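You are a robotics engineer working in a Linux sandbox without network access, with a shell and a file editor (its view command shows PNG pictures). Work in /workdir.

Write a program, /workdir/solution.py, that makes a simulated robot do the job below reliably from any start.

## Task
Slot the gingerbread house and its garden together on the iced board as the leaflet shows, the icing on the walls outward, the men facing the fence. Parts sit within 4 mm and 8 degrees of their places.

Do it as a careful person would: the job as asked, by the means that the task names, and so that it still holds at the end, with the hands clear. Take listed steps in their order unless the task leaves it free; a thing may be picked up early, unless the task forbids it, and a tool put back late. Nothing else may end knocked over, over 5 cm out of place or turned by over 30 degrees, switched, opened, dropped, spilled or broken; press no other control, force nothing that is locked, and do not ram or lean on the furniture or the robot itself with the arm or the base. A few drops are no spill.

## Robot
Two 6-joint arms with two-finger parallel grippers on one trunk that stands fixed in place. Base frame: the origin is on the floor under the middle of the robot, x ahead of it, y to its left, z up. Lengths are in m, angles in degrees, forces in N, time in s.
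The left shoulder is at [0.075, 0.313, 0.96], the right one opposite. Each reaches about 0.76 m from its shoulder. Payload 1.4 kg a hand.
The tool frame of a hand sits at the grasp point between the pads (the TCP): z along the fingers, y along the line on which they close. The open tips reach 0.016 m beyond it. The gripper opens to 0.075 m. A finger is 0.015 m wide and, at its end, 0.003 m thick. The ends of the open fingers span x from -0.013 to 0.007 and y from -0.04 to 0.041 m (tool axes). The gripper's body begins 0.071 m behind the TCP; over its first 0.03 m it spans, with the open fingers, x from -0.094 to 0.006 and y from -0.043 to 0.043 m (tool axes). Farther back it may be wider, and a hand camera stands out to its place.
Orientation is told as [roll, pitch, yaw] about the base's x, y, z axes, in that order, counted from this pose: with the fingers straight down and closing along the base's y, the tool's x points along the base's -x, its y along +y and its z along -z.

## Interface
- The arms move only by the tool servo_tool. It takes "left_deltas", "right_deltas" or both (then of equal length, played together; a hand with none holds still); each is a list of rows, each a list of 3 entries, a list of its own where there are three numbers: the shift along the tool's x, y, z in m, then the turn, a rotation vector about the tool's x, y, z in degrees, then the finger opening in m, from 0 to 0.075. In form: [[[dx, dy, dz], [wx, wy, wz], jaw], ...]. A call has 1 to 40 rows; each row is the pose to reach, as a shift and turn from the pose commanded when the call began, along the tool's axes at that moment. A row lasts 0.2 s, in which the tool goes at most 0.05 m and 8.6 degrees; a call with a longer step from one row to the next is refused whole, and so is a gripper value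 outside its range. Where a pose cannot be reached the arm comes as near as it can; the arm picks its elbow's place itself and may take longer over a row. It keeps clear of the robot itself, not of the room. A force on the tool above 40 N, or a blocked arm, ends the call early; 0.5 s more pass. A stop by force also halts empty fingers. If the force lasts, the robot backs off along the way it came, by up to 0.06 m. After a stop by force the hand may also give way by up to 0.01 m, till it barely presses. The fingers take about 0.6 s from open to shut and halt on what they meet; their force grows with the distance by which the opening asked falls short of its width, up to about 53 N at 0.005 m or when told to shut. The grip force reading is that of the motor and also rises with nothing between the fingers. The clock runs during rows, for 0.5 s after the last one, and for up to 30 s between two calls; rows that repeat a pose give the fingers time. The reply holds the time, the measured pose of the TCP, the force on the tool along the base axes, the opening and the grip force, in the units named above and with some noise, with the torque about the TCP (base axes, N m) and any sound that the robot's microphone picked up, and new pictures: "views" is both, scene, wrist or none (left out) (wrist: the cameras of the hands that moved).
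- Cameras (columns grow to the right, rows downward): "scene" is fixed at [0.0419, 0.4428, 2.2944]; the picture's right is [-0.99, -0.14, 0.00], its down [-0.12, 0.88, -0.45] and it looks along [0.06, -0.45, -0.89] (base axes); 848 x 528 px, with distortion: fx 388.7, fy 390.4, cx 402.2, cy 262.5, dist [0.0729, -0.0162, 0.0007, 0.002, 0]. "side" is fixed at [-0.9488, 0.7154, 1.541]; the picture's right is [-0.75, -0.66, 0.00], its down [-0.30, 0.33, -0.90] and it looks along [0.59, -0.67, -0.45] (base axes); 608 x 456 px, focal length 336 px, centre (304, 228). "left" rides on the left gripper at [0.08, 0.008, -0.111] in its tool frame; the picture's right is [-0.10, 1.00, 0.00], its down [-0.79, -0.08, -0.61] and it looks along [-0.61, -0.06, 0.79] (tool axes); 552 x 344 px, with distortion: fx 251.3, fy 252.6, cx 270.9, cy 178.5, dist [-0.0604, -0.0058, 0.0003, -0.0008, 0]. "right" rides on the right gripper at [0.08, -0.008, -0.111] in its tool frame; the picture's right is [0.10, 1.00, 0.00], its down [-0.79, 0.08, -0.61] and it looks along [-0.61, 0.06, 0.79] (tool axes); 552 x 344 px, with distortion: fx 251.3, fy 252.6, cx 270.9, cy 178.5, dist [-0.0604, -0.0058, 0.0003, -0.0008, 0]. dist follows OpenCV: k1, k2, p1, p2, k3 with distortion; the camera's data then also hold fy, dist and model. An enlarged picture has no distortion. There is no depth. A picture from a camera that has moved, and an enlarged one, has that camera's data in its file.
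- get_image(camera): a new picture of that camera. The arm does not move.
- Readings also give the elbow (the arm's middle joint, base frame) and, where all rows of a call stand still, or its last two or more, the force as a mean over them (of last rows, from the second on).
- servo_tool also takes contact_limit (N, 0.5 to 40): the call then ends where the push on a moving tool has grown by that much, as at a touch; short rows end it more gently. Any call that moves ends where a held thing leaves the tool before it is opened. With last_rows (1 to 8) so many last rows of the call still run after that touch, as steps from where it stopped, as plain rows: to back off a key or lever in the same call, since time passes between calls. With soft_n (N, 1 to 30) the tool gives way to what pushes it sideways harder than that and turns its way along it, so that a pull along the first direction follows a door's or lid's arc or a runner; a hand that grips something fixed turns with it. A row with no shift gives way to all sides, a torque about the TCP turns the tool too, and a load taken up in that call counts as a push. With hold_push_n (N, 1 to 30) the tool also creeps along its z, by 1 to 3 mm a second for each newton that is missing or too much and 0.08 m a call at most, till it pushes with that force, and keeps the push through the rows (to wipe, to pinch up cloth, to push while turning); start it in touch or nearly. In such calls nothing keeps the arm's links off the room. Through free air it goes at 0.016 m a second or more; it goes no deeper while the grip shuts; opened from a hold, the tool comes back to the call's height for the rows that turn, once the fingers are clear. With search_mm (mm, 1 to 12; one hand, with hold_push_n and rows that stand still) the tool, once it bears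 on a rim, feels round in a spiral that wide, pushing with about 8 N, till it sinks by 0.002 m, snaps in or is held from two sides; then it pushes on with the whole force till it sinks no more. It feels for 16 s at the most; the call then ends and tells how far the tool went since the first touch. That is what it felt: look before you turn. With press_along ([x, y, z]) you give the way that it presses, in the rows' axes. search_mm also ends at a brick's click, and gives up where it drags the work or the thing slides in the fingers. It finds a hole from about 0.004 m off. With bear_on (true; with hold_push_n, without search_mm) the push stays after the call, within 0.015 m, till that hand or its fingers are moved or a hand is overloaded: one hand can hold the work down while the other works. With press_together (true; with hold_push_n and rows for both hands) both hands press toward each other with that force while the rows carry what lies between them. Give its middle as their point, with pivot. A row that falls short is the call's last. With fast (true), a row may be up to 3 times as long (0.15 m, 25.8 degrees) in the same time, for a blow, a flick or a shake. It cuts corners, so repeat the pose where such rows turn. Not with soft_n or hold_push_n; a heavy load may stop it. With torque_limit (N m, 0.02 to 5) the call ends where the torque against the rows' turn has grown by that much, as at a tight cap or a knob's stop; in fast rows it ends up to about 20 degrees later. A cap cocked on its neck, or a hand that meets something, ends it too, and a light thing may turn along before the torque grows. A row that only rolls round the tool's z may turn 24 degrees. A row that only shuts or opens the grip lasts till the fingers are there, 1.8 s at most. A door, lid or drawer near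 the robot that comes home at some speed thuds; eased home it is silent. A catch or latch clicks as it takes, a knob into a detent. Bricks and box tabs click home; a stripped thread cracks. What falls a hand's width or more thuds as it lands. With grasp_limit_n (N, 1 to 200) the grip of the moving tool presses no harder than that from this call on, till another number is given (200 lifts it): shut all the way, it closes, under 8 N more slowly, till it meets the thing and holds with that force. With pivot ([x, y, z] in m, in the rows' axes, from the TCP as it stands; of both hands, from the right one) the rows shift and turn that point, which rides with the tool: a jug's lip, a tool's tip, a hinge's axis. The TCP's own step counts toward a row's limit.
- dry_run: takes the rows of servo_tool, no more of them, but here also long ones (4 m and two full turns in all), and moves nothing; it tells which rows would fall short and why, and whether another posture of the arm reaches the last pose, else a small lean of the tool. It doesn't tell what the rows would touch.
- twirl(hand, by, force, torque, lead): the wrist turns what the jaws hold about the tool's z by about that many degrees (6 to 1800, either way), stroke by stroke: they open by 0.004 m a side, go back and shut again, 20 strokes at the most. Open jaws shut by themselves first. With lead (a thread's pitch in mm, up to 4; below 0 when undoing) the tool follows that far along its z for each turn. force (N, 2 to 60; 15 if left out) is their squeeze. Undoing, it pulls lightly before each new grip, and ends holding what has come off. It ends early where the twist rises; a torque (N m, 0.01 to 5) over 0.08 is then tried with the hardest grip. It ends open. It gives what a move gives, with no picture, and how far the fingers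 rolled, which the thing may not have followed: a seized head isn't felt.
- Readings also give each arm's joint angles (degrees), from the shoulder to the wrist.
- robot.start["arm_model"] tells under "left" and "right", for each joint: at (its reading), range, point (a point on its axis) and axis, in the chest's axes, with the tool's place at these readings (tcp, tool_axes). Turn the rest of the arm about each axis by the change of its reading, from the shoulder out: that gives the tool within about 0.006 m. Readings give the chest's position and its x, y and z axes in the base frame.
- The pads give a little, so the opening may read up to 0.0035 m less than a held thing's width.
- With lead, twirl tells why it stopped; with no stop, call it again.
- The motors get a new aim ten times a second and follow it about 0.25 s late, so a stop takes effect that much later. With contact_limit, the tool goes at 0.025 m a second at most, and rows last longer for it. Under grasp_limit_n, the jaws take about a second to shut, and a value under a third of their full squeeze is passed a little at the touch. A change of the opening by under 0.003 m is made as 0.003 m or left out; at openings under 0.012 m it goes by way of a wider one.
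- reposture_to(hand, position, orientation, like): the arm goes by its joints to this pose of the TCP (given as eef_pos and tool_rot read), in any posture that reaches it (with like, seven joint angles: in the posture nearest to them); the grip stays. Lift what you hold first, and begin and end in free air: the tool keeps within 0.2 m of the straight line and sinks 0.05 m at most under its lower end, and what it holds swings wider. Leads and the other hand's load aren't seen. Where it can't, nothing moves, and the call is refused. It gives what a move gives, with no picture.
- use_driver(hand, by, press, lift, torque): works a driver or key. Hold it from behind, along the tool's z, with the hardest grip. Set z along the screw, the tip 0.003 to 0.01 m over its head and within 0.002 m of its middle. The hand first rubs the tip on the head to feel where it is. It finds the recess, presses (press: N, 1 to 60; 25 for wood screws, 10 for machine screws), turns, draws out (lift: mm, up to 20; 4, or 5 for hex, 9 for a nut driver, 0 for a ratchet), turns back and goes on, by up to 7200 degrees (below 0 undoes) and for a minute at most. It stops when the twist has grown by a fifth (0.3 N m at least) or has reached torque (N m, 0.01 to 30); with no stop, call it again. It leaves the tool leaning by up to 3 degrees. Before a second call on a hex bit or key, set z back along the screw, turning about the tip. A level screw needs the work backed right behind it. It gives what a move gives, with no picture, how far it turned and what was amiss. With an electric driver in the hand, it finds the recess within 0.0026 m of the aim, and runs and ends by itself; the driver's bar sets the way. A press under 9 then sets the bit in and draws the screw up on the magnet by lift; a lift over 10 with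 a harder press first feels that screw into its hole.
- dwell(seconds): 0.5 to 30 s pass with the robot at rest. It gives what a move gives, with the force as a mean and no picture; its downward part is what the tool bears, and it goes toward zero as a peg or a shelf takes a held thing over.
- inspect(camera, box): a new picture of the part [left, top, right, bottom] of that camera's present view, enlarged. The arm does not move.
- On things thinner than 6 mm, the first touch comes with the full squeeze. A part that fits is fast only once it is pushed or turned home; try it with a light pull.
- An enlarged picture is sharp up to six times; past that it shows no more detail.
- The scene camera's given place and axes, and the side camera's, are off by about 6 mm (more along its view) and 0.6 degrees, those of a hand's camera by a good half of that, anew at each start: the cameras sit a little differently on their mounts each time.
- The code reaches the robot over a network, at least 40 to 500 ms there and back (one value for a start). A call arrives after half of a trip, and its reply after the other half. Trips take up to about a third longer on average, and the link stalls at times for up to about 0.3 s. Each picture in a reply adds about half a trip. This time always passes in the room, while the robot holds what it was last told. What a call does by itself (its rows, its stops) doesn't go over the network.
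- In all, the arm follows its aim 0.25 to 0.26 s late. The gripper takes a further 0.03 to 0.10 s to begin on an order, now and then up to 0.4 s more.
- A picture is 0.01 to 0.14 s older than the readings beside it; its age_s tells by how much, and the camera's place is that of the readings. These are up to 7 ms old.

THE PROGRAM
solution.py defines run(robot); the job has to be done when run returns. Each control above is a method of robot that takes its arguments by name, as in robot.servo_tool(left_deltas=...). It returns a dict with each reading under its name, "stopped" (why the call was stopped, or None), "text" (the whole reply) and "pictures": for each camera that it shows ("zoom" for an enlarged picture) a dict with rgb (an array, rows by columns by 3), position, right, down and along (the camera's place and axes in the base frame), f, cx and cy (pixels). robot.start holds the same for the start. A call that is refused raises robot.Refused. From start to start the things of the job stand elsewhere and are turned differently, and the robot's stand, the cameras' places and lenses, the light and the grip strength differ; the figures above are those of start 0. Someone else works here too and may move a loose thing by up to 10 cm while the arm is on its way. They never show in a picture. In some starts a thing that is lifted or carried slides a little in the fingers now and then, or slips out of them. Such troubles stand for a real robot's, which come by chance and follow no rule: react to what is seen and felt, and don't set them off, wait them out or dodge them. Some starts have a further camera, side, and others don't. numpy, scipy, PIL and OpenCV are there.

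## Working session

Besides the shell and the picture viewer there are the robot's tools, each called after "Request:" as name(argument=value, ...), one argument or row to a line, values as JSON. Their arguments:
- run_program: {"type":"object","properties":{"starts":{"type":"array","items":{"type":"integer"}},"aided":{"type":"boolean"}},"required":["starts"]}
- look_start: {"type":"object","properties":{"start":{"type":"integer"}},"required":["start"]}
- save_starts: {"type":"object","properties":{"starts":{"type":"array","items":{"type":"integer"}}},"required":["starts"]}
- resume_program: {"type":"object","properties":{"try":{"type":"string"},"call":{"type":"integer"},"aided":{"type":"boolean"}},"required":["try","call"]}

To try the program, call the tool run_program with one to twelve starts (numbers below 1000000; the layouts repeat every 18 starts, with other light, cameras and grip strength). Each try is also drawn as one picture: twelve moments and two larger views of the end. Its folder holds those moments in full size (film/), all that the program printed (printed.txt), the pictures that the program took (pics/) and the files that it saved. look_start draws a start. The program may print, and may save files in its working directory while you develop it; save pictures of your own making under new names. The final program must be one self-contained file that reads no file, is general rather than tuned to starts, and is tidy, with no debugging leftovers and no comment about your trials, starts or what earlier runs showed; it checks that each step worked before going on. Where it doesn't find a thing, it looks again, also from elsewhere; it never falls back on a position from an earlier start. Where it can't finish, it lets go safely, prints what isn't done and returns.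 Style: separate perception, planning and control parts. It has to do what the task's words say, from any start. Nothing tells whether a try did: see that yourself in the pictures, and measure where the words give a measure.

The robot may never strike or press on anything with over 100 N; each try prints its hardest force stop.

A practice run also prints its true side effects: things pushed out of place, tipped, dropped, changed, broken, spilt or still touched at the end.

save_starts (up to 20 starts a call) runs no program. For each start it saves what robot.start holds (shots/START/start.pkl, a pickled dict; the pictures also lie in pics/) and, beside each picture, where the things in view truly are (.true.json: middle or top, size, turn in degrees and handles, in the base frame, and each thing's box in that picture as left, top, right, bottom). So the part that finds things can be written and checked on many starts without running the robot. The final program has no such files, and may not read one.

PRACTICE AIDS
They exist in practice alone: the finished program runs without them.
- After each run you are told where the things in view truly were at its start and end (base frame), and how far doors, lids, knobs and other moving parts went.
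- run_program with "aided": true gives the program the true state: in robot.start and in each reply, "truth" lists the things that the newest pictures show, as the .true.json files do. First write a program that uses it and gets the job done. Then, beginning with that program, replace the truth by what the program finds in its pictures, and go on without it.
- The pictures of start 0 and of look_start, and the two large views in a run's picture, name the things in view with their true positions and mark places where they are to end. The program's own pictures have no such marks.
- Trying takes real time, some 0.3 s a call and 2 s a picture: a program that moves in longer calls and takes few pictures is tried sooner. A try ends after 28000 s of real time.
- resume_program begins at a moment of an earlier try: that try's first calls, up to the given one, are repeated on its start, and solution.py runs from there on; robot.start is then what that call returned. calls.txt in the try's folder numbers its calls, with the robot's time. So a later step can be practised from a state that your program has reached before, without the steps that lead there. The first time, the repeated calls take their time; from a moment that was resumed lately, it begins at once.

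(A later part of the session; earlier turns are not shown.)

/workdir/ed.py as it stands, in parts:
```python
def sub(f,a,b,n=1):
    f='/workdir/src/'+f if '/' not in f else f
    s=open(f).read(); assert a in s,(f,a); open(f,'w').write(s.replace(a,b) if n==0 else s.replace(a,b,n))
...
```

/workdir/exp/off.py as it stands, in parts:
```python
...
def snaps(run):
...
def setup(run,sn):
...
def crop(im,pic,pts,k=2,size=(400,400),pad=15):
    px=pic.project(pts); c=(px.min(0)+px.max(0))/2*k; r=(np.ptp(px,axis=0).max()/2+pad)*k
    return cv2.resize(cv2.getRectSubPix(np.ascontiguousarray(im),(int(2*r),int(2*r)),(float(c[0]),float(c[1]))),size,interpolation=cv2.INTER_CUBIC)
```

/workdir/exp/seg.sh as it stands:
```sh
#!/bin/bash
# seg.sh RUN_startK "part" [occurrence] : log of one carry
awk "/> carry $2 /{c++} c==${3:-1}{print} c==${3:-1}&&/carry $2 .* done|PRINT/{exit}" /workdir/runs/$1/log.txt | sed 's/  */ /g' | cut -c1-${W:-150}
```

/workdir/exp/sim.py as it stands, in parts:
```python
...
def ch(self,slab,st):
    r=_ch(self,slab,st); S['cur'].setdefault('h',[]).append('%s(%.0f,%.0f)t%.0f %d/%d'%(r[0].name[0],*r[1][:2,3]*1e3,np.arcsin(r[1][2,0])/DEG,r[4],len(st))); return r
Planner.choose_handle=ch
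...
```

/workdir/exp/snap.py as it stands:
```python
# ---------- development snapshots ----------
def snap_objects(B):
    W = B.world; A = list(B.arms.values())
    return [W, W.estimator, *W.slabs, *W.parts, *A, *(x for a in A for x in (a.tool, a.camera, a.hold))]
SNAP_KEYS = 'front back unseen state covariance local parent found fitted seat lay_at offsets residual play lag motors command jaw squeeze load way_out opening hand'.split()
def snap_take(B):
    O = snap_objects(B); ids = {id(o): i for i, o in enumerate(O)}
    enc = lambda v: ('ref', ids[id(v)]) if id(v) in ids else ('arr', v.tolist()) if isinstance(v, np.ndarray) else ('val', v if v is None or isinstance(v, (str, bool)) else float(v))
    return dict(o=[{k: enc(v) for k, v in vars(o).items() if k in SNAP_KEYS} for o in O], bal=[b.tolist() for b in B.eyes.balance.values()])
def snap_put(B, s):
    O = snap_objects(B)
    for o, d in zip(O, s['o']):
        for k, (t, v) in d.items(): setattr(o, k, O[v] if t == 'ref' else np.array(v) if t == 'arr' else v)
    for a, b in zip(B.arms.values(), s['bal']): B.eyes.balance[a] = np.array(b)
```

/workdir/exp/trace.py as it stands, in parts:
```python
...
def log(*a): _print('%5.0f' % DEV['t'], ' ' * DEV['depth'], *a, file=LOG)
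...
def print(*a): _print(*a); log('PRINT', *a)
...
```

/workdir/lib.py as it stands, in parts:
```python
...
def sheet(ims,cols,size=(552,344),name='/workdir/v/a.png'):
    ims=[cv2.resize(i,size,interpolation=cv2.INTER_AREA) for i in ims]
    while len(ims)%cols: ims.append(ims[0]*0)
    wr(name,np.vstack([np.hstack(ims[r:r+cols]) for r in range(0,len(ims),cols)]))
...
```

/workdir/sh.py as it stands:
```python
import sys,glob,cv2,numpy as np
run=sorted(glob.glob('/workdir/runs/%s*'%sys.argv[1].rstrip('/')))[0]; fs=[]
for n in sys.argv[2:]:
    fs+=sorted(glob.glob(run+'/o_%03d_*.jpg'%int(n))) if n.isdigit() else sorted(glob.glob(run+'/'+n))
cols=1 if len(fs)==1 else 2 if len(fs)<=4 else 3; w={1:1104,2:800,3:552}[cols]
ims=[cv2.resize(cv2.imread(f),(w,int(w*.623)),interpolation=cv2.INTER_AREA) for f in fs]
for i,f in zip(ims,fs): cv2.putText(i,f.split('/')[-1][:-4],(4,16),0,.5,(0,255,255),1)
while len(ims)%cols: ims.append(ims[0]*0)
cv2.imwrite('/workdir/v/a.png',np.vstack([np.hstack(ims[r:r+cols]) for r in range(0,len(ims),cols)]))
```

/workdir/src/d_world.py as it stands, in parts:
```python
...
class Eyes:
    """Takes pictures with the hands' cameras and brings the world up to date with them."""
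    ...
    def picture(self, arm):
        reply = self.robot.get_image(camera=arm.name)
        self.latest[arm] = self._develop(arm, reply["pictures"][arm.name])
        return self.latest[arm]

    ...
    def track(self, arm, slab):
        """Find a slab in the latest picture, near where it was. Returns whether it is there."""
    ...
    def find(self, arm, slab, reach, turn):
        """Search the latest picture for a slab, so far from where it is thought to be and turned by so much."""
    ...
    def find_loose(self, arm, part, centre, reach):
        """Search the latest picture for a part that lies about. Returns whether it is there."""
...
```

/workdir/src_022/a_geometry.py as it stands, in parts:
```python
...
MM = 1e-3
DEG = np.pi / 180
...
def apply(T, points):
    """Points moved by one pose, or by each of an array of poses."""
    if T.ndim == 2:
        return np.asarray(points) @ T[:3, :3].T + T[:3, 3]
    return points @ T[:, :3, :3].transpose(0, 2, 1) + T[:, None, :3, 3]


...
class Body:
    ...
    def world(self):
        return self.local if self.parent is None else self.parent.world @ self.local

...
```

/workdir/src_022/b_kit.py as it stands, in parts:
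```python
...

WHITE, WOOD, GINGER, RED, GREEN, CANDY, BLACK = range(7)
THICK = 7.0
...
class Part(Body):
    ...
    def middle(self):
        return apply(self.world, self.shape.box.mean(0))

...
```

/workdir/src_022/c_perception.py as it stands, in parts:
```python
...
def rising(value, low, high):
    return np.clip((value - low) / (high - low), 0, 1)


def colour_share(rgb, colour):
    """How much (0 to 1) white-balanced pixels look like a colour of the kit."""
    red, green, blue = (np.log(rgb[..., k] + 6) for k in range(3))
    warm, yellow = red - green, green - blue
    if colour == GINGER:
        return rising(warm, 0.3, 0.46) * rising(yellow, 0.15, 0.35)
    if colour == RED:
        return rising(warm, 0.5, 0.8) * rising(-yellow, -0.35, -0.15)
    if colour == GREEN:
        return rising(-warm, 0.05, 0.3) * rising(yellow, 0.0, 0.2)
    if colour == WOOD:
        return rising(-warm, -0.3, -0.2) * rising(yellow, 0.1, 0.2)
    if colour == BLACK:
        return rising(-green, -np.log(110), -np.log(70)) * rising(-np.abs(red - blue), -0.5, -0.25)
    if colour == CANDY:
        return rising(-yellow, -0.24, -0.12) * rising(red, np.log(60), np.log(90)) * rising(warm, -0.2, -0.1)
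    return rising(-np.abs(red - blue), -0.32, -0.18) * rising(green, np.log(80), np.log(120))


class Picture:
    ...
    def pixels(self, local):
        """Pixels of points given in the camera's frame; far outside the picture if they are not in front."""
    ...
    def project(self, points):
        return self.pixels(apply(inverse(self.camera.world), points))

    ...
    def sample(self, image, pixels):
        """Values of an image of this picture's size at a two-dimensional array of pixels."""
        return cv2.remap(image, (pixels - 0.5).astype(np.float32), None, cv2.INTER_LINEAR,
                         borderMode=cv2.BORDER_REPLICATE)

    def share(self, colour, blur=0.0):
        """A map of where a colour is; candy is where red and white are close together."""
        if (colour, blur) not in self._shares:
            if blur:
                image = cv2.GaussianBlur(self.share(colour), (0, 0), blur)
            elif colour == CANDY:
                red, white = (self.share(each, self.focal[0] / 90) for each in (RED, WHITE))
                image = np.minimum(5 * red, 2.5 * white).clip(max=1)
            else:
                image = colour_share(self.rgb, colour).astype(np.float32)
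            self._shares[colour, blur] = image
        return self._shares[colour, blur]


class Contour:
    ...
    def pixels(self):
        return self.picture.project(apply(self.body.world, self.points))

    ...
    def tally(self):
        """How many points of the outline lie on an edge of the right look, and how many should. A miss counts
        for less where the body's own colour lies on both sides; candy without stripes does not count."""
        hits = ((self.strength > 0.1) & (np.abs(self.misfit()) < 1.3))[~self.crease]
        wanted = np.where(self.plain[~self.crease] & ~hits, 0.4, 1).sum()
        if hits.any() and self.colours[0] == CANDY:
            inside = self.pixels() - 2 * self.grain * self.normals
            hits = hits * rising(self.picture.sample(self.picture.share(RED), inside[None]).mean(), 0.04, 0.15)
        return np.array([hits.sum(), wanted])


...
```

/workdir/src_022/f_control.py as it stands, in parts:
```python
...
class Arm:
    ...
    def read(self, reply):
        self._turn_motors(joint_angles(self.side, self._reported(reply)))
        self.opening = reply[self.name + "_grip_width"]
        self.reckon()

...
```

```bash
cd /workdir && exp/seg.sh 022_start17 "ridge stick" 1 | cut -c1-170 | head -16;  exp/seg.sh 022_start17 "ridge stick" 2 | cut -c1-170 | head -9; grep -n "ridge stick" runs/022_start9/log.txt | cut -c1-170; grep -B7 "met something" runs/022_start12/log.txt runs/022_start17/log.txt -h | cut -c1-170
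```

```text
 47 > carry ridge stick right rack
 47 > pick right ridge stick right rack
 47 choose_grip right ridge stick score 13.4 lean 0 open 36 
 53 refit_loose right ridge stick True 0.94>0.94 0.332 -0.161 82.8 z0.760 tilt 10 #11 
 61 set_jaw 10.9 
 63 > insert right ridge stick right rack
 67 choose_view left 
 72 track left board True 0.95 0.509 -0.019 -90.8 res [0.3 -1.3 -0.5 -0.4 0.2 -0.1] 
 72 track right board True 0.98 0.509 -0.018 -90.8 res [0.5 0.1 0.9 0.3 0.1 0.2] 
 72 align right left ridge stick board 0.97 hold [0.8 0.1 1.1 0.2 1.6 -0.2] #12 #13 
 79 track right right rack True 0.95 0.577 -0.353 -86.9 res [0.1 0.3 0.5 0.1 -0.1 -0.0] 
 79 align right ridge stick right rack 0.86 hold [0.9 0.2 1.1 0.2 1.6 -0.2] #14 
 80 line [-1.5 -0.1 8.7 0.2 0.1 -0.0] 
 80 > work_home 
 82 push [-1.3 -0.0 -0.4 -0.0 0.0 0.0] 
 82 work_home True 
 560 > carry ridge stick board
 560 > pick right ridge stick board
 560 choose_grip right ridge stick score 10.9 lean -10 open 36 
 565 track right right rack True 0.89 0.509 -0.350 -88.2 res [0.3 -0.4 -0.4 -0.2 -0.2 -0.1] 
 565 refit_loose right ridge stick True 0.98>0.98 0.312 -0.242 1.6 z0.762 tilt 0 #50 
 572 set_jaw 16.8 
 572 PRINT ridge stick: the fingers shut to 17 mm instead of 12
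13:   32  find_loose right ridge stick False 0.07,0.07,0.07 0.000 0.000 0.0 z0.000 #7 (1.0s)
16:   42  find_loose right ridge stick False 0.07,0.07,0.07 0.000 0.000 0.0 z0.000 #8 (1.0s)
19:   45  find_loose right ridge stick False 0.07,0.07,0.07 0.000 0.000 0.0 z0.000 #9 (1.0s)
22:   50  find_loose right ridge stick False 0.07,0.07,0.07 0.000 0.000 0.0 z0.000 #10 (1.1s)
25:   54  find_loose right ridge stick False 0.07,0.07,0.07 0.000 0.000 0.0 z0.000 #11 (1.0s)
38:<run_path>.Setback: the ridge stick is nowhere to be seen
40:   54  PRINT <run_path>.Setback: the ridge stick is nowhere to be seen
   43  choose_view right  
   48  track right right rack True 0.88 0.422 -0.403 -105.8 res [0.9 0.2 -0.7 -0.1 0.2 -0.1] 
   48  find_loose right ridge stick True 0.78,0.69,0.47 0.367 -0.279 75.2 z0.764 #10 (1.1s)
   48  > slide board
   48    from 0.320 -0.022 179.7 to [350.  -23.9]
   48   choose_handle board right [ 0. 40.  7.] lean 0 n 17 
   56   track right board True 0.99 0.320 -0.022 179.8 res [-0.1 -0.1 1.0 0.5 -0.3 0.2] 
   62  PRINT board: the fingers have met something
--
  136   set_jaw  27.3 
  139   track left left rack True 0.41,0.86 0.504 0.326 -88.7 res [-0.1 -0.2 -0.3 -0.3 -0.0 0.0] 
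  139  slide left rack 0.504 0.326 -88.7 (0.8s)
  139  > slide board
  139    from 0.509 -0.018 -90.8 to [350.  -18.9]
  139   choose_handle board left [-70.  -67.5   7.7] lean -7 n 15 
  143   track left board True 0.98 0.509 -0.018 -90.7 res [1.7 0.4 0.1 -0.2 0.4 -0.1] 
  150  PRINT board: the fingers have met something
```

```bash
cd /workdir && python sh.py 022_start17 '050*' && cp v/a.png v/b.png && python sh.py 022_start9 7 8 9 10 && ls v | head
```

```text
Traceback (most recent call last):
  File "/workdir/sh.py", line 9, in <module>
    cv2.imwrite('/workdir/v/a.png',np.vstack([np.hstack(ims[r:r+cols]) for r in range(0,len(ims),cols)]))
                                   ~~~~~~~~~^^^^^^^^^^^^^^^^^^^^^^^^^^^^^^^^^^^^^^^^^^^^^^^^^^^^^^^^^^^^
ValueError: need at least one array to concatenate
```

View /workdir/v/b.png

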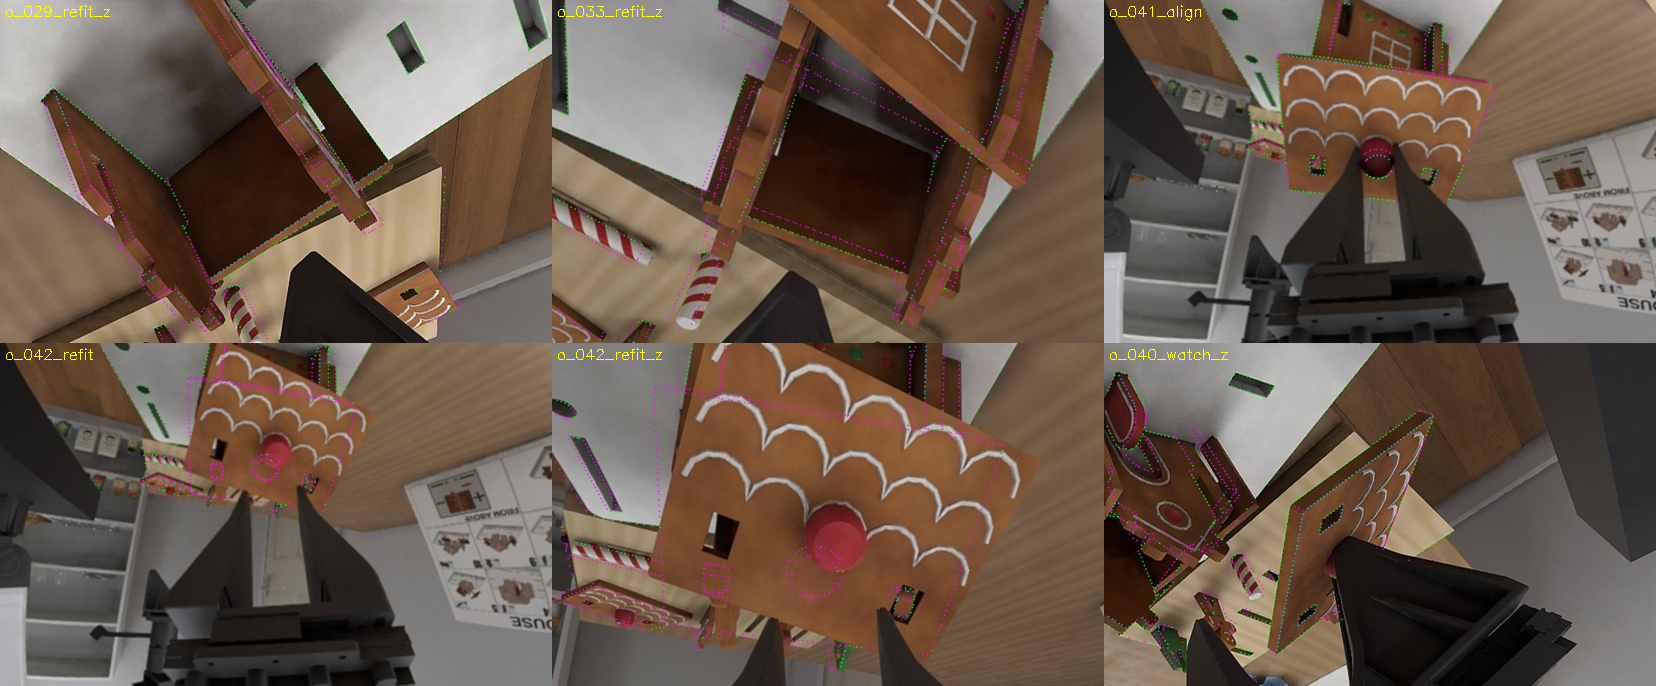

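View /workdir/v/a.png

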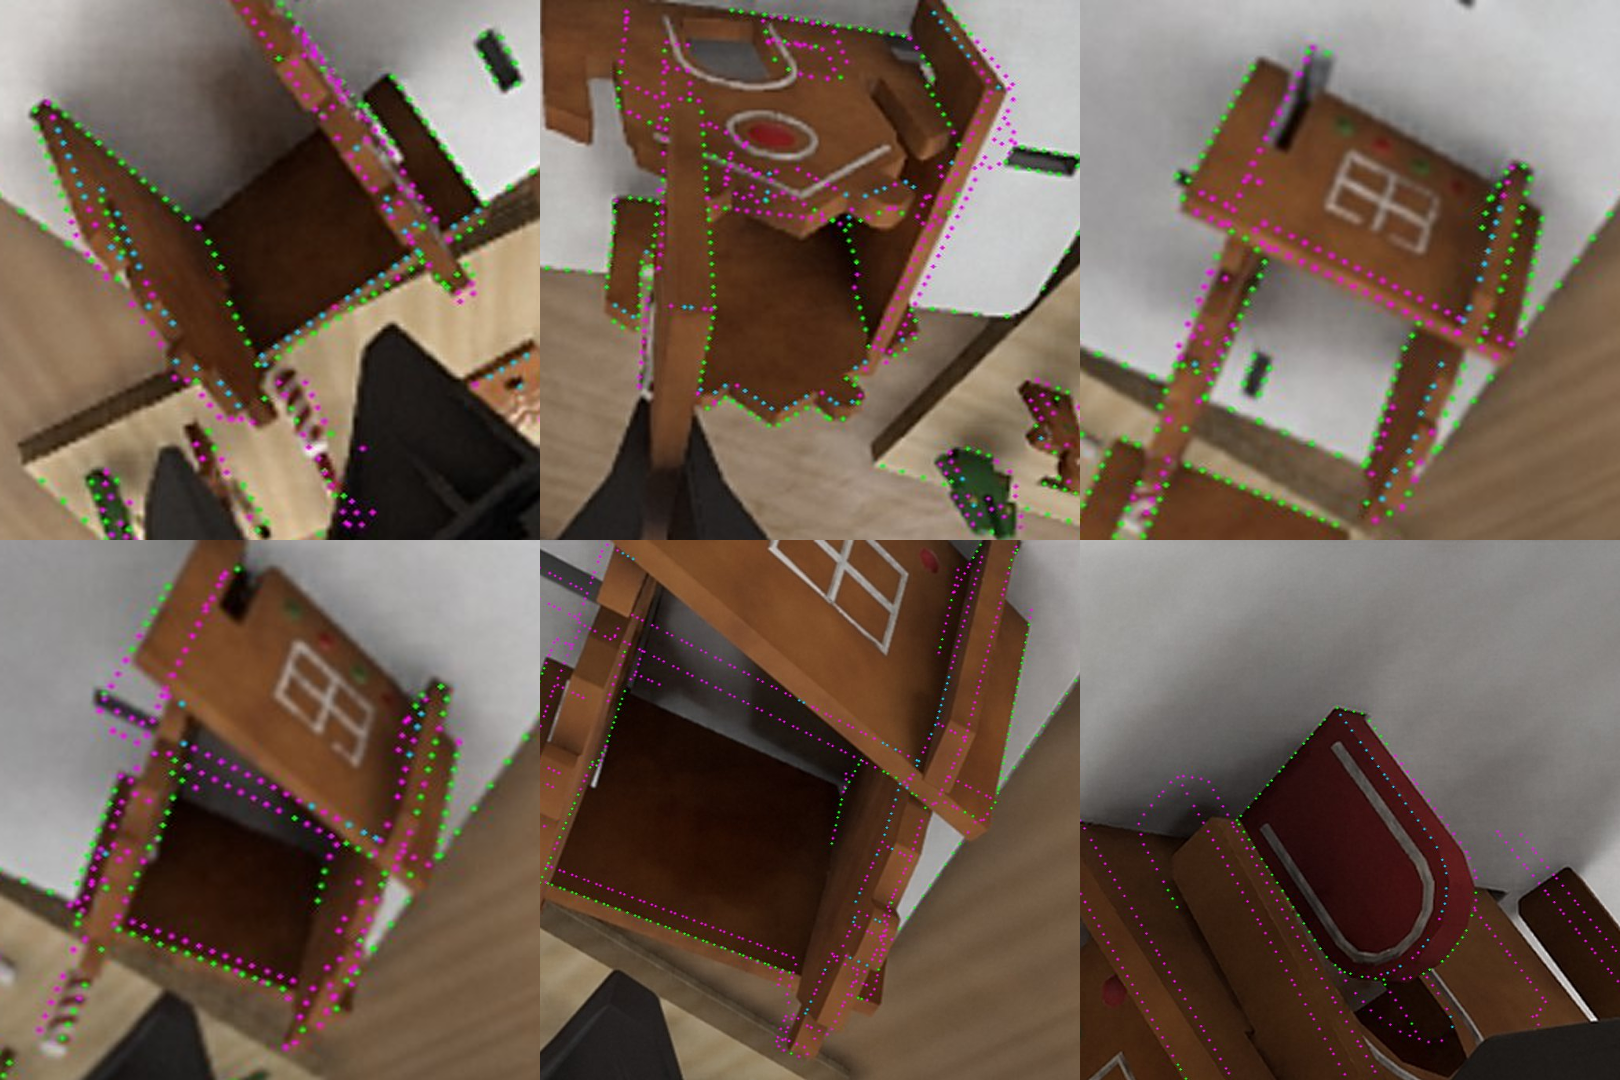

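```bash
cd /workdir && cat sh.py; ls runs/022_start17 | grep o_050; ls runs/022_start9 | grep o_0 | tr '\n' ' '; python - <<'E'
import cv2,numpy as np,glob
f=sorted(glob.glob('/workdir/runs/022_start17/o_050*'))+sorted(glob.glob('/workdir/runs/022_start9/o_00[789]*'))+sorted(glob.glob('/workdir/runs/022_start9/o_010*'))
ims=[cv2.resize(cv2.imread(x),(690,430)) for x in f][:6]
while len(ims)%3: ims.append(ims[0]*0)
cv2.imwrite('/workdir/v/a.png',np.vstack([np.hstack(ims[i:i+3]) for i in range(0,len(ims),3)]))
E
```

```text
import sys,glob,cv2,numpy as np
run=sorted(glob.glob('/workdir/runs/%s*'%sys.argv[1].rstrip('/')))[0]; fs=[]
for n in sys.argv[2:]:
    fs+=sorted(glob.glob(run+'/o_%03d_*.jpg'%int(n))) if n.isdigit() else sorted(glob.glob(run+'/'+n))
cols=1 if len(fs)==1 else 2 if len(fs)<=4 else 3; w={1:1104,2:800,3:552}[cols]
ims=[cv2.resize(cv2.imread(f),(w,int(w*.623)),interpolation=cv2.INTER_AREA) for f in fs]
for i,f in zip(ims,fs): cv2.putText(i,f.split('/')[-1][:-4],(4,16),0,.5,(0,255,255),1)
while len(ims)%cols: ims.append(ims[0]*0)
cv2.imwrite('/workdir/v/a.png',np.vstack([np.hstack(ims[r:r+cols]) for r in range(0,len(ims),cols)]))
o_050_refit.jpg
o_050_refit_z.jpg
o_001_find.jpg o_002_find.jpg o_003_find.jpg o_004_loose.jpg o_005_find.jpg o_006_loose.jpg o_007_loose.jpg o_008_loose.jpg o_009_loose.jpg o_010_loose.jpg o_011_loose.jpg 
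```

View /workdir/v/a.png

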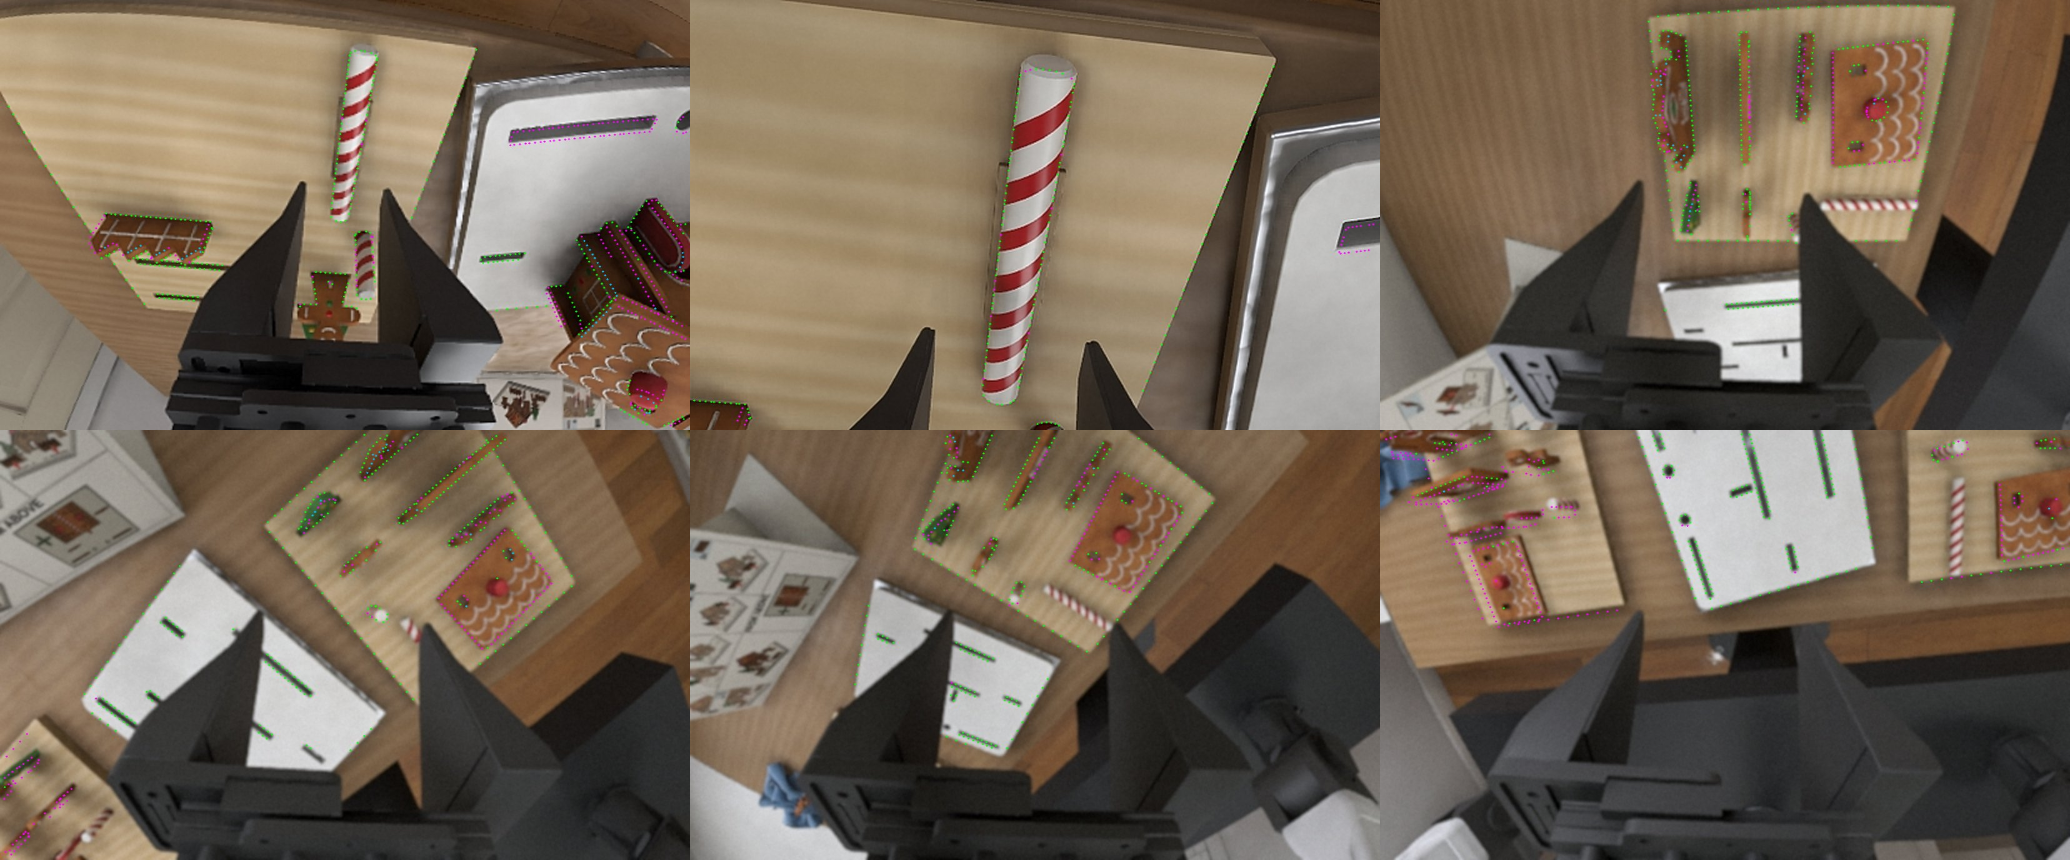

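```bash
cd /workdir && cat exp/off.py lib.py ed.py | cut -c1-220
```

```text
"offline perception harness: replays stored pictures with the world state at that moment"
import sys,os,time; sys.path.insert(0,'/workdir')
exec(open('/workdir/lib.py').read()); exec(open('/workdir/exp/snap.py').read())
class Fake:
    Refused=Exception
    def __init__(s,run): s.run=run; s.start=pickle.load(open('/workdir/shots/0/start.pkl','rb')); s.next={}
    def get_image(s,camera): return dict(pictures={camera:loadpic(s.next[camera])})
    def inspect(s,camera,box):
        d=loadpic(s.next[camera]); l,t,r,b=box; k=552/(r-l); f=d['f']*k; cx=(d['cx']-l)*k; cy=(d['cy']-t)*k
        K=np.array([[d['f'],0,d['cx']-.5],[0,d.get('fy',d['f']),d['cy']-.5],[0,0,1]]); K2=np.array([[f,0,cx-.5],[0,f,cy-.5],[0,0,1]])
        m=cv2.initUndistortRectifyMap(K,np.array(d['dist']),None,K2,(552,int((b-t)*k)),cv2.CV_32FC1)
        return dict(pictures=dict(zoom=dict(rgb=cv2.remap(d['rgb'],*m,cv2.INTER_CUBIC),f=f,cx=cx,cy=cy)))
def snaps(run):
    out=[]
    with open(run+'/snaps.pkl','rb') as f:
        while True:
            try: out.append(pickle.load(f))
            except EOFError: break
    files=sorted((f[:-4] for f in glob.glob(run+'/pics/*.png') if '/000_' not in f),key=lambda f:int(os.path.basename(f).split('_')[0]))
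    for s,f in zip([s for s in out if s['tag']=='pic'],files): s['file']=f
    return out
def mmdeg(s): return '[%s]' % ' '.join('%.1f' % v for v in np.r_[s[:3] / MM, s[3:] / DEG])
def setup(run,sn):
    R=Fake(run); B=Builder(R); snap_put(B,sn['s']); R.next[sn['cam']]=sn['file']
    for p in B.world.parts:
        if hasattr(p,'slotted'):
            p.seat=None
            if p.parent in B.world.slabs and p.slotted:
                c=(p.goal if p.parent is B.world.board else p.home)@p.kind.turns
                p.seat=min(c,key=lambda T:np.linalg.norm(gap(T,p.local)[3:]))
    return B,B.arms[sn['cam']]
def main_slab(B,arm):
    pic=B.eyes.latest[arm]; c=arm.camera.world; p=c[:3,3]+c[:3,2]*(B.world.table-c[2,3])/min(c[2,2],-.3)
    if arm.load is None: return min(B.world.slabs,key=lambda s:np.linalg.norm(apply(s.world,s.shape.box.mean(0))-(p+arm.tool.world[:3,3])/2))
    return min(B.world.slabs,key=lambda s:np.linalg.norm(apply(s.world,s.shape.box.mean(0))-arm.tool.world[:3,3]))
def view(B,arm,k=2,pic=None,bodies=None):
    pic=pic or B.eyes.latest[arm]; sc=B.world.scene(); cs=[Contour(pic,b,sc) for b in bodies or sc]
    for c in cs: c.match(3)
    return draw(pic,cs,k)
def crop(im,pic,pts,k=2,size=(400,400),pad=15):
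    px=pic.project(pts); c=(px.min(0)+px.max(0))/2*k; r=(np.ptp(px,axis=0).max()/2+pad)*k
    return cv2.resize(cv2.getRectSubPix(np.ascontiguousarray(im),(int(2*r),int(2*r)),(float(c[0]),float(c[1]))),size,interpolation=cv2.INTER_CUBIC)
import glob,json,pickle
for _f in sorted(glob.glob('/workdir/src/[a-y]_*.py')): exec(compile(open(_f).read(),_f,'exec'))
np.set_printoptions(precision=4,suppress=True,linewidth=170)
def loadpic(base):
    p=json.load(open(base+'.json')); p['rgb']=cv2.imread(base+'.png')[:,:,::-1].copy(); return p
def mk(base):
    d=loadpic(base); return Picture(d,Body('cam',None,Picture.reported_pose(d)))
def draw(pic,contours,k=2):
    im=cv2.resize(np.clip(pic.rgb,0,255).astype('u1'),None,fx=k,fy=k,interpolation=cv2.INTER_CUBIC)
    im[cv2.resize(pic.blocked,None,fx=k,fy=k,interpolation=0)>0,2]=110
    for c in contours:
        if c.picture is not pic or not len(c.points): continue
        for p,m,s,cr in zip(c.pixels(),c.misfit(),c.strength,c.crease):
            col=((0,200,255) if cr else (0,255,0)) if s>0.1 and abs(m)<1.2 else (255,0,255)
            cv2.circle(im,(int((p[0]*k-.5)*16),int((p[1]*k-.5)*16)),16,col,-1,cv2.LINE_AA,4)
    return im
def wr(n,im): cv2.imwrite(n,np.ascontiguousarray(im[:,:,::-1]))
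def sheet(ims,cols,size=(552,344),name='/workdir/v/a.png'):
    ims=[cv2.resize(i,size,interpolation=cv2.INTER_AREA) for i in ims]
    while len(ims)%cols: ims.append(ims[0]*0)
    wr(name,np.vstack([np.hstack(ims[r:r+cols]) for r in range(0,len(ims),cols)]))
def edge_table(contours,prism,cap=None):
    "mean outward offset (mm) of found edges per polygon side"
    acc={}
    for c in contours:
        if not len(c.points): continue
        L=c.points@prism.axes.T; m=c.misfit(); T=c.body.world
        for i,(p,l) in enumerate(zip(c.points,L)):
            if c.strength[i]<0.3 or c.crease[i] or min(abs(l[2]-prism.low),abs(l[2]-prism.high))>1e-6: continue
            rel=l[:2]-prism.starts; sh=np.clip((rel*prism.sides).sum(1)/(prism.sides**2).sum(1),0,1); d=np.linalg.norm(rel-sh[:,None]*prism.sides,axis=1); j=d.argmin()
            if d[j]>1e-5: continue
            n=np.r_[unit(prism.sides[j])[::-1]*[1,-1],0]@prism.axes
            a=c.picture.project(apply(T,np.array([p,p+n*1e-3]))); g=(a[1]-a[0])@c.normals[i]
            if abs(g)>0.6: acc.setdefault(j,[]).append(m[i]/g)
    return {j:(np.median(v),len(v)) for j,v in sorted(acc.items())}
def show_edges(contours,prism,minlen=3):
    for j,(m,n) in edge_table(contours,prism).items():
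        if np.linalg.norm(prism.sides[j])*1e3>minlen: print('  (%.1f,%.1f)-(%.1f,%.1f) %+.2f n%d'%(*prism.starts[j]*1e3,*(prism.starts[j]+prism.sides[j])*1e3,m,n),end=';')
    print()
class Rig:
    "offline stand-in for an arm: frames for a saved picture"
    def __init__(s,h,d,w=0.075,mount=None,err=None):
        s.reading=Body('r',None,Picture.reported_pose(d)@inverse(CAMERA_MOUNTS[h])); s.hand=Body('h',None,err,s.reading)
        s.camera=Body('c',None,CAMERA_MOUNTS[h].copy() if mount is None else mount,s.hand)
        s.fingers=[Body('f',FINGERS[k],pose(y=k*w/2),s.hand) for k in(-1,1)]; s.w=w
        s.pic=Picture(d,s.camera)
    def calib(s):
        s.pic.blocked[:]=0
        sp={s.camera:spread(np.array([2.2,2.2,5]),0.2)}; exp={s.camera:s.camera.local}
        s.pic.block(s.hand,None)
        Search(s.pic,s.hand,s.fingers,s.fingers).refine(sp,[3*MM,1.5*MM])
        f=Fit([s.pic],s.fingers,sp,s.fingers,(5,3,2,2),exp); s.pic.block(s.hand,s.w); return f
def scatter(x,y,c,xr,yr,title='',w=260,h=200):
    im=np.full((h,w,3),255,'u1'); P=lambda a,b:(int((np.clip(a,*xr)-xr[0])/(xr[1]-xr[0])*(w-6)+3),int(h-3-(np.clip(b,*yr)-yr[0])/(yr[1]-yr[0])*(h-6)))
    for g in np.arange(-5,5,.5): cv2.line(im,P(g,yr[0]),P(g,yr[1]),(0,0,0) if g==0 else (220,220,220)); cv2.line(im,P(xr[0],g),P(xr[1],g),(0,0,0) if g==0 else (220,220,220))
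    for a,b,k in zip(x,y,c): cv2.circle(im,P(a,b),3,(int(127+127*k),40,int(127-127*k)),-1)
    cv2.putText(im,title,(4,12),0,.4,(0,0,0)); return im
def sub(f,a,b,n=1):
    f='/workdir/src/'+f if '/' not in f else f
    s=open(f).read(); assert a in s,(f,a); open(f,'w').write(s.replace(a,b) if n==0 else s.replace(a,b,n))
def between(f,a,b,new):
    f='/workdir/src/'+f if '/' not in f else f
    s=open(f).read(); i=s.index(a); j=s.index(b,i+1) if b else len(s); open(f,'w').write(s[:i]+new+s[j:])
```

```bash
cd /workdir && cat > /tmp/q.py <<'E'
exec(open('/workdir/exp/off.py').read())
run='/workdir/runs/022_start9'; S=[s for s in snaps(run) if s['tag']=='pic' and s['cam']=='right']; ims=[]
for sn in S[-5:]:
    B,arm=setup(run,sn); pic=B.eyes.picture(arm); W=B.world; rack=W.racks['right']; B.eyes.track(arm,rack)
    part=[p for p in W.parts if 'stick' in p.name][0]; part.parent,part.local=rack,part.home
    P=apply(part.world,np.linspace([-.045,0,0],[.045,0,0],60)); px=pic.project(P)[None]
    rgb=pic.sample(pic.rgb,px)[0]; w=np.log(rgb[:,0]+6)-np.log(rgb[:,1]+6); y=np.log(rgb[:,1]+6)-np.log(rgb[:,2]+6)
    print(sn['t'],'warm',np.percentile(w,[10,50,90]).round(2),'yellow',np.percentile(y,[10,50,90]).round(2),'red %.2f candy %.2f'%(pic.sample(pic.share(RED),px).mean(),pic.sample(pic.share(CANDY),px).mean()),'dist %.2f'%np.linalg.norm(P.mean(0)-arm.camera.world[:3,3]))
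    ims+=[crop(cv2.resize(i,None,fx=2,fy=2),pic,P,size=(260,260)) for i in(np.clip(pic.rgb,0,255).astype('u1'),np.dstack([(pic.share(c)*255).astype('u1') for c in(RED,CANDY,WHITE)]))]
sheet(ims,5*2,(160,160))
E
python /tmp/q.py
```

```text
31.9 warm [0.05 0.21 0.45] yellow [0.02 0.03 0.04] red 0.01 candy 0.06 dist 0.38
41.6 warm [0.   0.02 0.4 ] yellow [-0.02  0.01  0.02] red 0.03 candy 0.06 dist 0.38
45.3 warm [0.08 0.19 0.36] yellow [0.01 0.03 0.05] red 0.00 candy 0.00 dist 0.42
50.2 warm [0.06 0.21 0.49] yellow [0.01 0.02 0.04] red 0.03 candy 0.09 dist 0.45
54.0 warm [0.07 0.18 0.45] yellow [0.01 0.02 0.04] red 0.00 candy 0.02 dist 0.51
```

View /workdir/v/a.png

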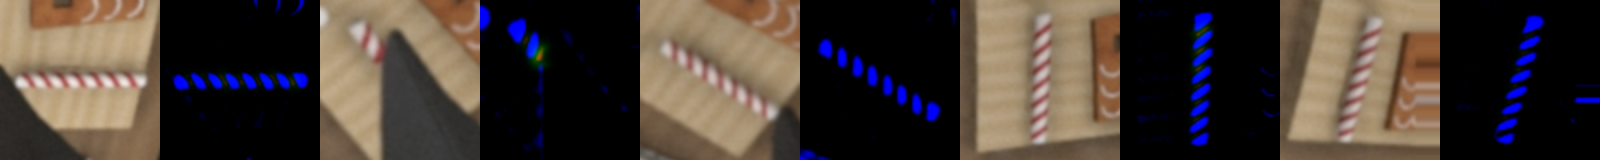

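```bash
cd /workdir && python - <<'E'
from ed import *
sub('b_kit.py','WHITE, WOOD, GINGER, RED, GREEN, CANDY, BLACK = range(7)','WHITE, WOOD, GINGER, RED, GREEN, CANDY, STRIPE, BLACK = range(8)')
sub('c_perception.py','''    if colour == GREEN:''','''    if colour == STRIPE:
        return rising(warm - 2 * np.maximum(yellow, 0), 0.13, 0.33)
    if colour == GREEN:''')
sub('c_perception.py','for each in (RED, WHITE))','for each in (STRIPE, WHITE))')
sub('c_perception.py','''        if hits.any() and self.colours[0] == CANDY:
            inside = self.pixels() - 2 * self.grain * self.normals
            hits = hits * rising(self.picture.sample(self.picture.share(RED), inside[None]).mean(), 0.04, 0.15)''','''        if hits.any() and self.colours[0] == CANDY and self.body.seat is None:
            inside = self.pixels() - 2 * self.grain * self.normals
            hits = hits * rising(self.picture.sample(self.picture.share(STRIPE), inside[None]).mean(), 0.04, 0.15)''')
sub('c_perception.py','candy without stripes does not count.','loose candy without stripes does not count.')
E
cat > /tmp/q.py <<'E'
exec(open('/workdir/exp/off.py').read())
for run in sorted(glob.glob('/workdir/runs/02[12]_*')):
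    S=[s for s in snaps(run) if s['tag']=='pic' and s['cam']=='right' and not s['zoom'] and s['t']<60]; out=[]
    for sn in S[1:6]:
        B,arm=setup(run,sn); W=B.world; rack=W.racks['right']; B.eyes.picture(arm)
        if not (B.eyes.track(arm,rack) if rack.found else B.eyes.find(arm,rack,.15,36*DEG)): continue
        part=[p for p in W.parts if 'stick' in p.name][0]; part.found=False; sc=[]
        L=Eyes._lay
        B.eyes._lay=lambda p,f:(sc.extend(sorted((x.score for x in f),reverse=True)[:2]),L(B.eyes,p,f))[1]
        r=B.eyes.find_loose(arm,part,apply(rack.world,np.array([-45,-170,0])*MM),.19)
        out.append('%s%s'%('/'.join('%.2f'%x for x in sc),'(%.0f,%.0f)'%tuple(part.middle[:2]*1e3) if r else ''))
    print(run[-11:],*out)
E
python /tmp/q.py
```

```text
/021_start1 0.81/0.66(257,-266) 0.86/0.62(259,-268)
021_start10 0.87/0.74(266,-167) 0.51/0.36 0.89/0.87(272,-172)
021_start14 0.89/0.75(229,-280)
021_start15 0.87/0.75(225,-214)
022_start12 0.82/0.65(368,-276) 0.72/0.70(368,-278) 0.77/0.59(368,-279) 0.77/0.71(366,-282) 0.44/0.36
022_start14 0.86/0.79(229,-280)
022_start17 0.07/0.07 0.07/0.07 0.77/0.75(329,-159) 0.88/0.83(328,-182) 0.89/0.85(331,-160)
/022_start3 0.42/0.08 0.65/0.53(264,-149) 0.40/0.36
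/022_start9 0.67/0.66(304,-253) 0.10/0.07 0.52/0.50 0.74/0.68(307,-253) 0.68/0.49(302,-251)
```

```bash
cd /workdir; awk '$1>=143 && $1<=200' runs/022_start17/log.txt | cut -c1-150 | head -16; awk '$1>=56 && $1<=80' runs/022_start12/log.txt | cut -c1-150 | head; grep -h "has been moved\|not where it was" runs/02[01]*/log.txt | cut -c1-80 | uniq -f2 | head -20
```

```text
  143   track left board True 0.98 0.509 -0.018 -90.7 res [1.7 0.4 0.1 -0.2 0.4 -0.1] 
  150  PRINT board: the fingers have met something
  152  > slide board
  152    from 0.509 -0.018 -90.7 to [350.  -17.8]
  152   choose_handle board left [-70.  -67.5   7.7] lean -7 n 15 
  153   track left board True 0.20,0.21,0.79 0.535 -0.017 -90.9 res [-0.2 -0.1 0.0 0.0 0.5 -0.0] 
  153  PRINT board: the board has been moved
  153  > slide board
  153    from 0.535 -0.017 -90.9 to [350.  -17.6]
  153   choose_handle board left [-70.  -67.5   8.1] lean -15 n 17 
  155   track left board True 0.86 0.535 -0.015 -90.9 res [-2.1 0.4 0.7 -0.1 0.3 -0.1] 
  164   set_jaw  37.1 
  194   set_jaw  42.5 
  196   track left board True 0.98 0.342 -0.016 -73.1 res [0.3 -0.0 1.6 -0.4 0.5 0.1] 
  196  slide board 0.342 -0.016 -73.1 
  196  > carry door gable board
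   56   track right board True 0.99 0.320 -0.022 179.8 res [-0.1 -0.1 1.0 0.5 -0.3 0.2] 
   62  PRINT board: the fingers have met something
   64  > slide board
   64    from 0.320 -0.022 179.8 to [350.  -23.7]
   64   choose_handle board right [ 0. 40.  7.] lean 0 n 17 
   65   track right board True 0.98 0.320 -0.022 179.8 res [-0.2 -0.5 0.9 0.4 -0.2 0.1] 
   74   set_jaw  64.2 
  348  PRINT door: the board has been moved
 1185  PRINT left post: it is not where it was
  393  PRINT right wall: it is not where it was
  462  PRINT door: the board has been moved
  563  PRINT left roof: it is not where it was
 1451  PRINT right post: it is not where it was
  633  PRINT ridge stick: it is not where it was
 1124  PRINT left post: it is not where it was
 1193  PRINT right post: it is not where it was
  365  PRINT left roof: it is not where it was
  464  PRINT ridge stick: it is not where it was
 1282  PRINT left post: it is not where it was
```

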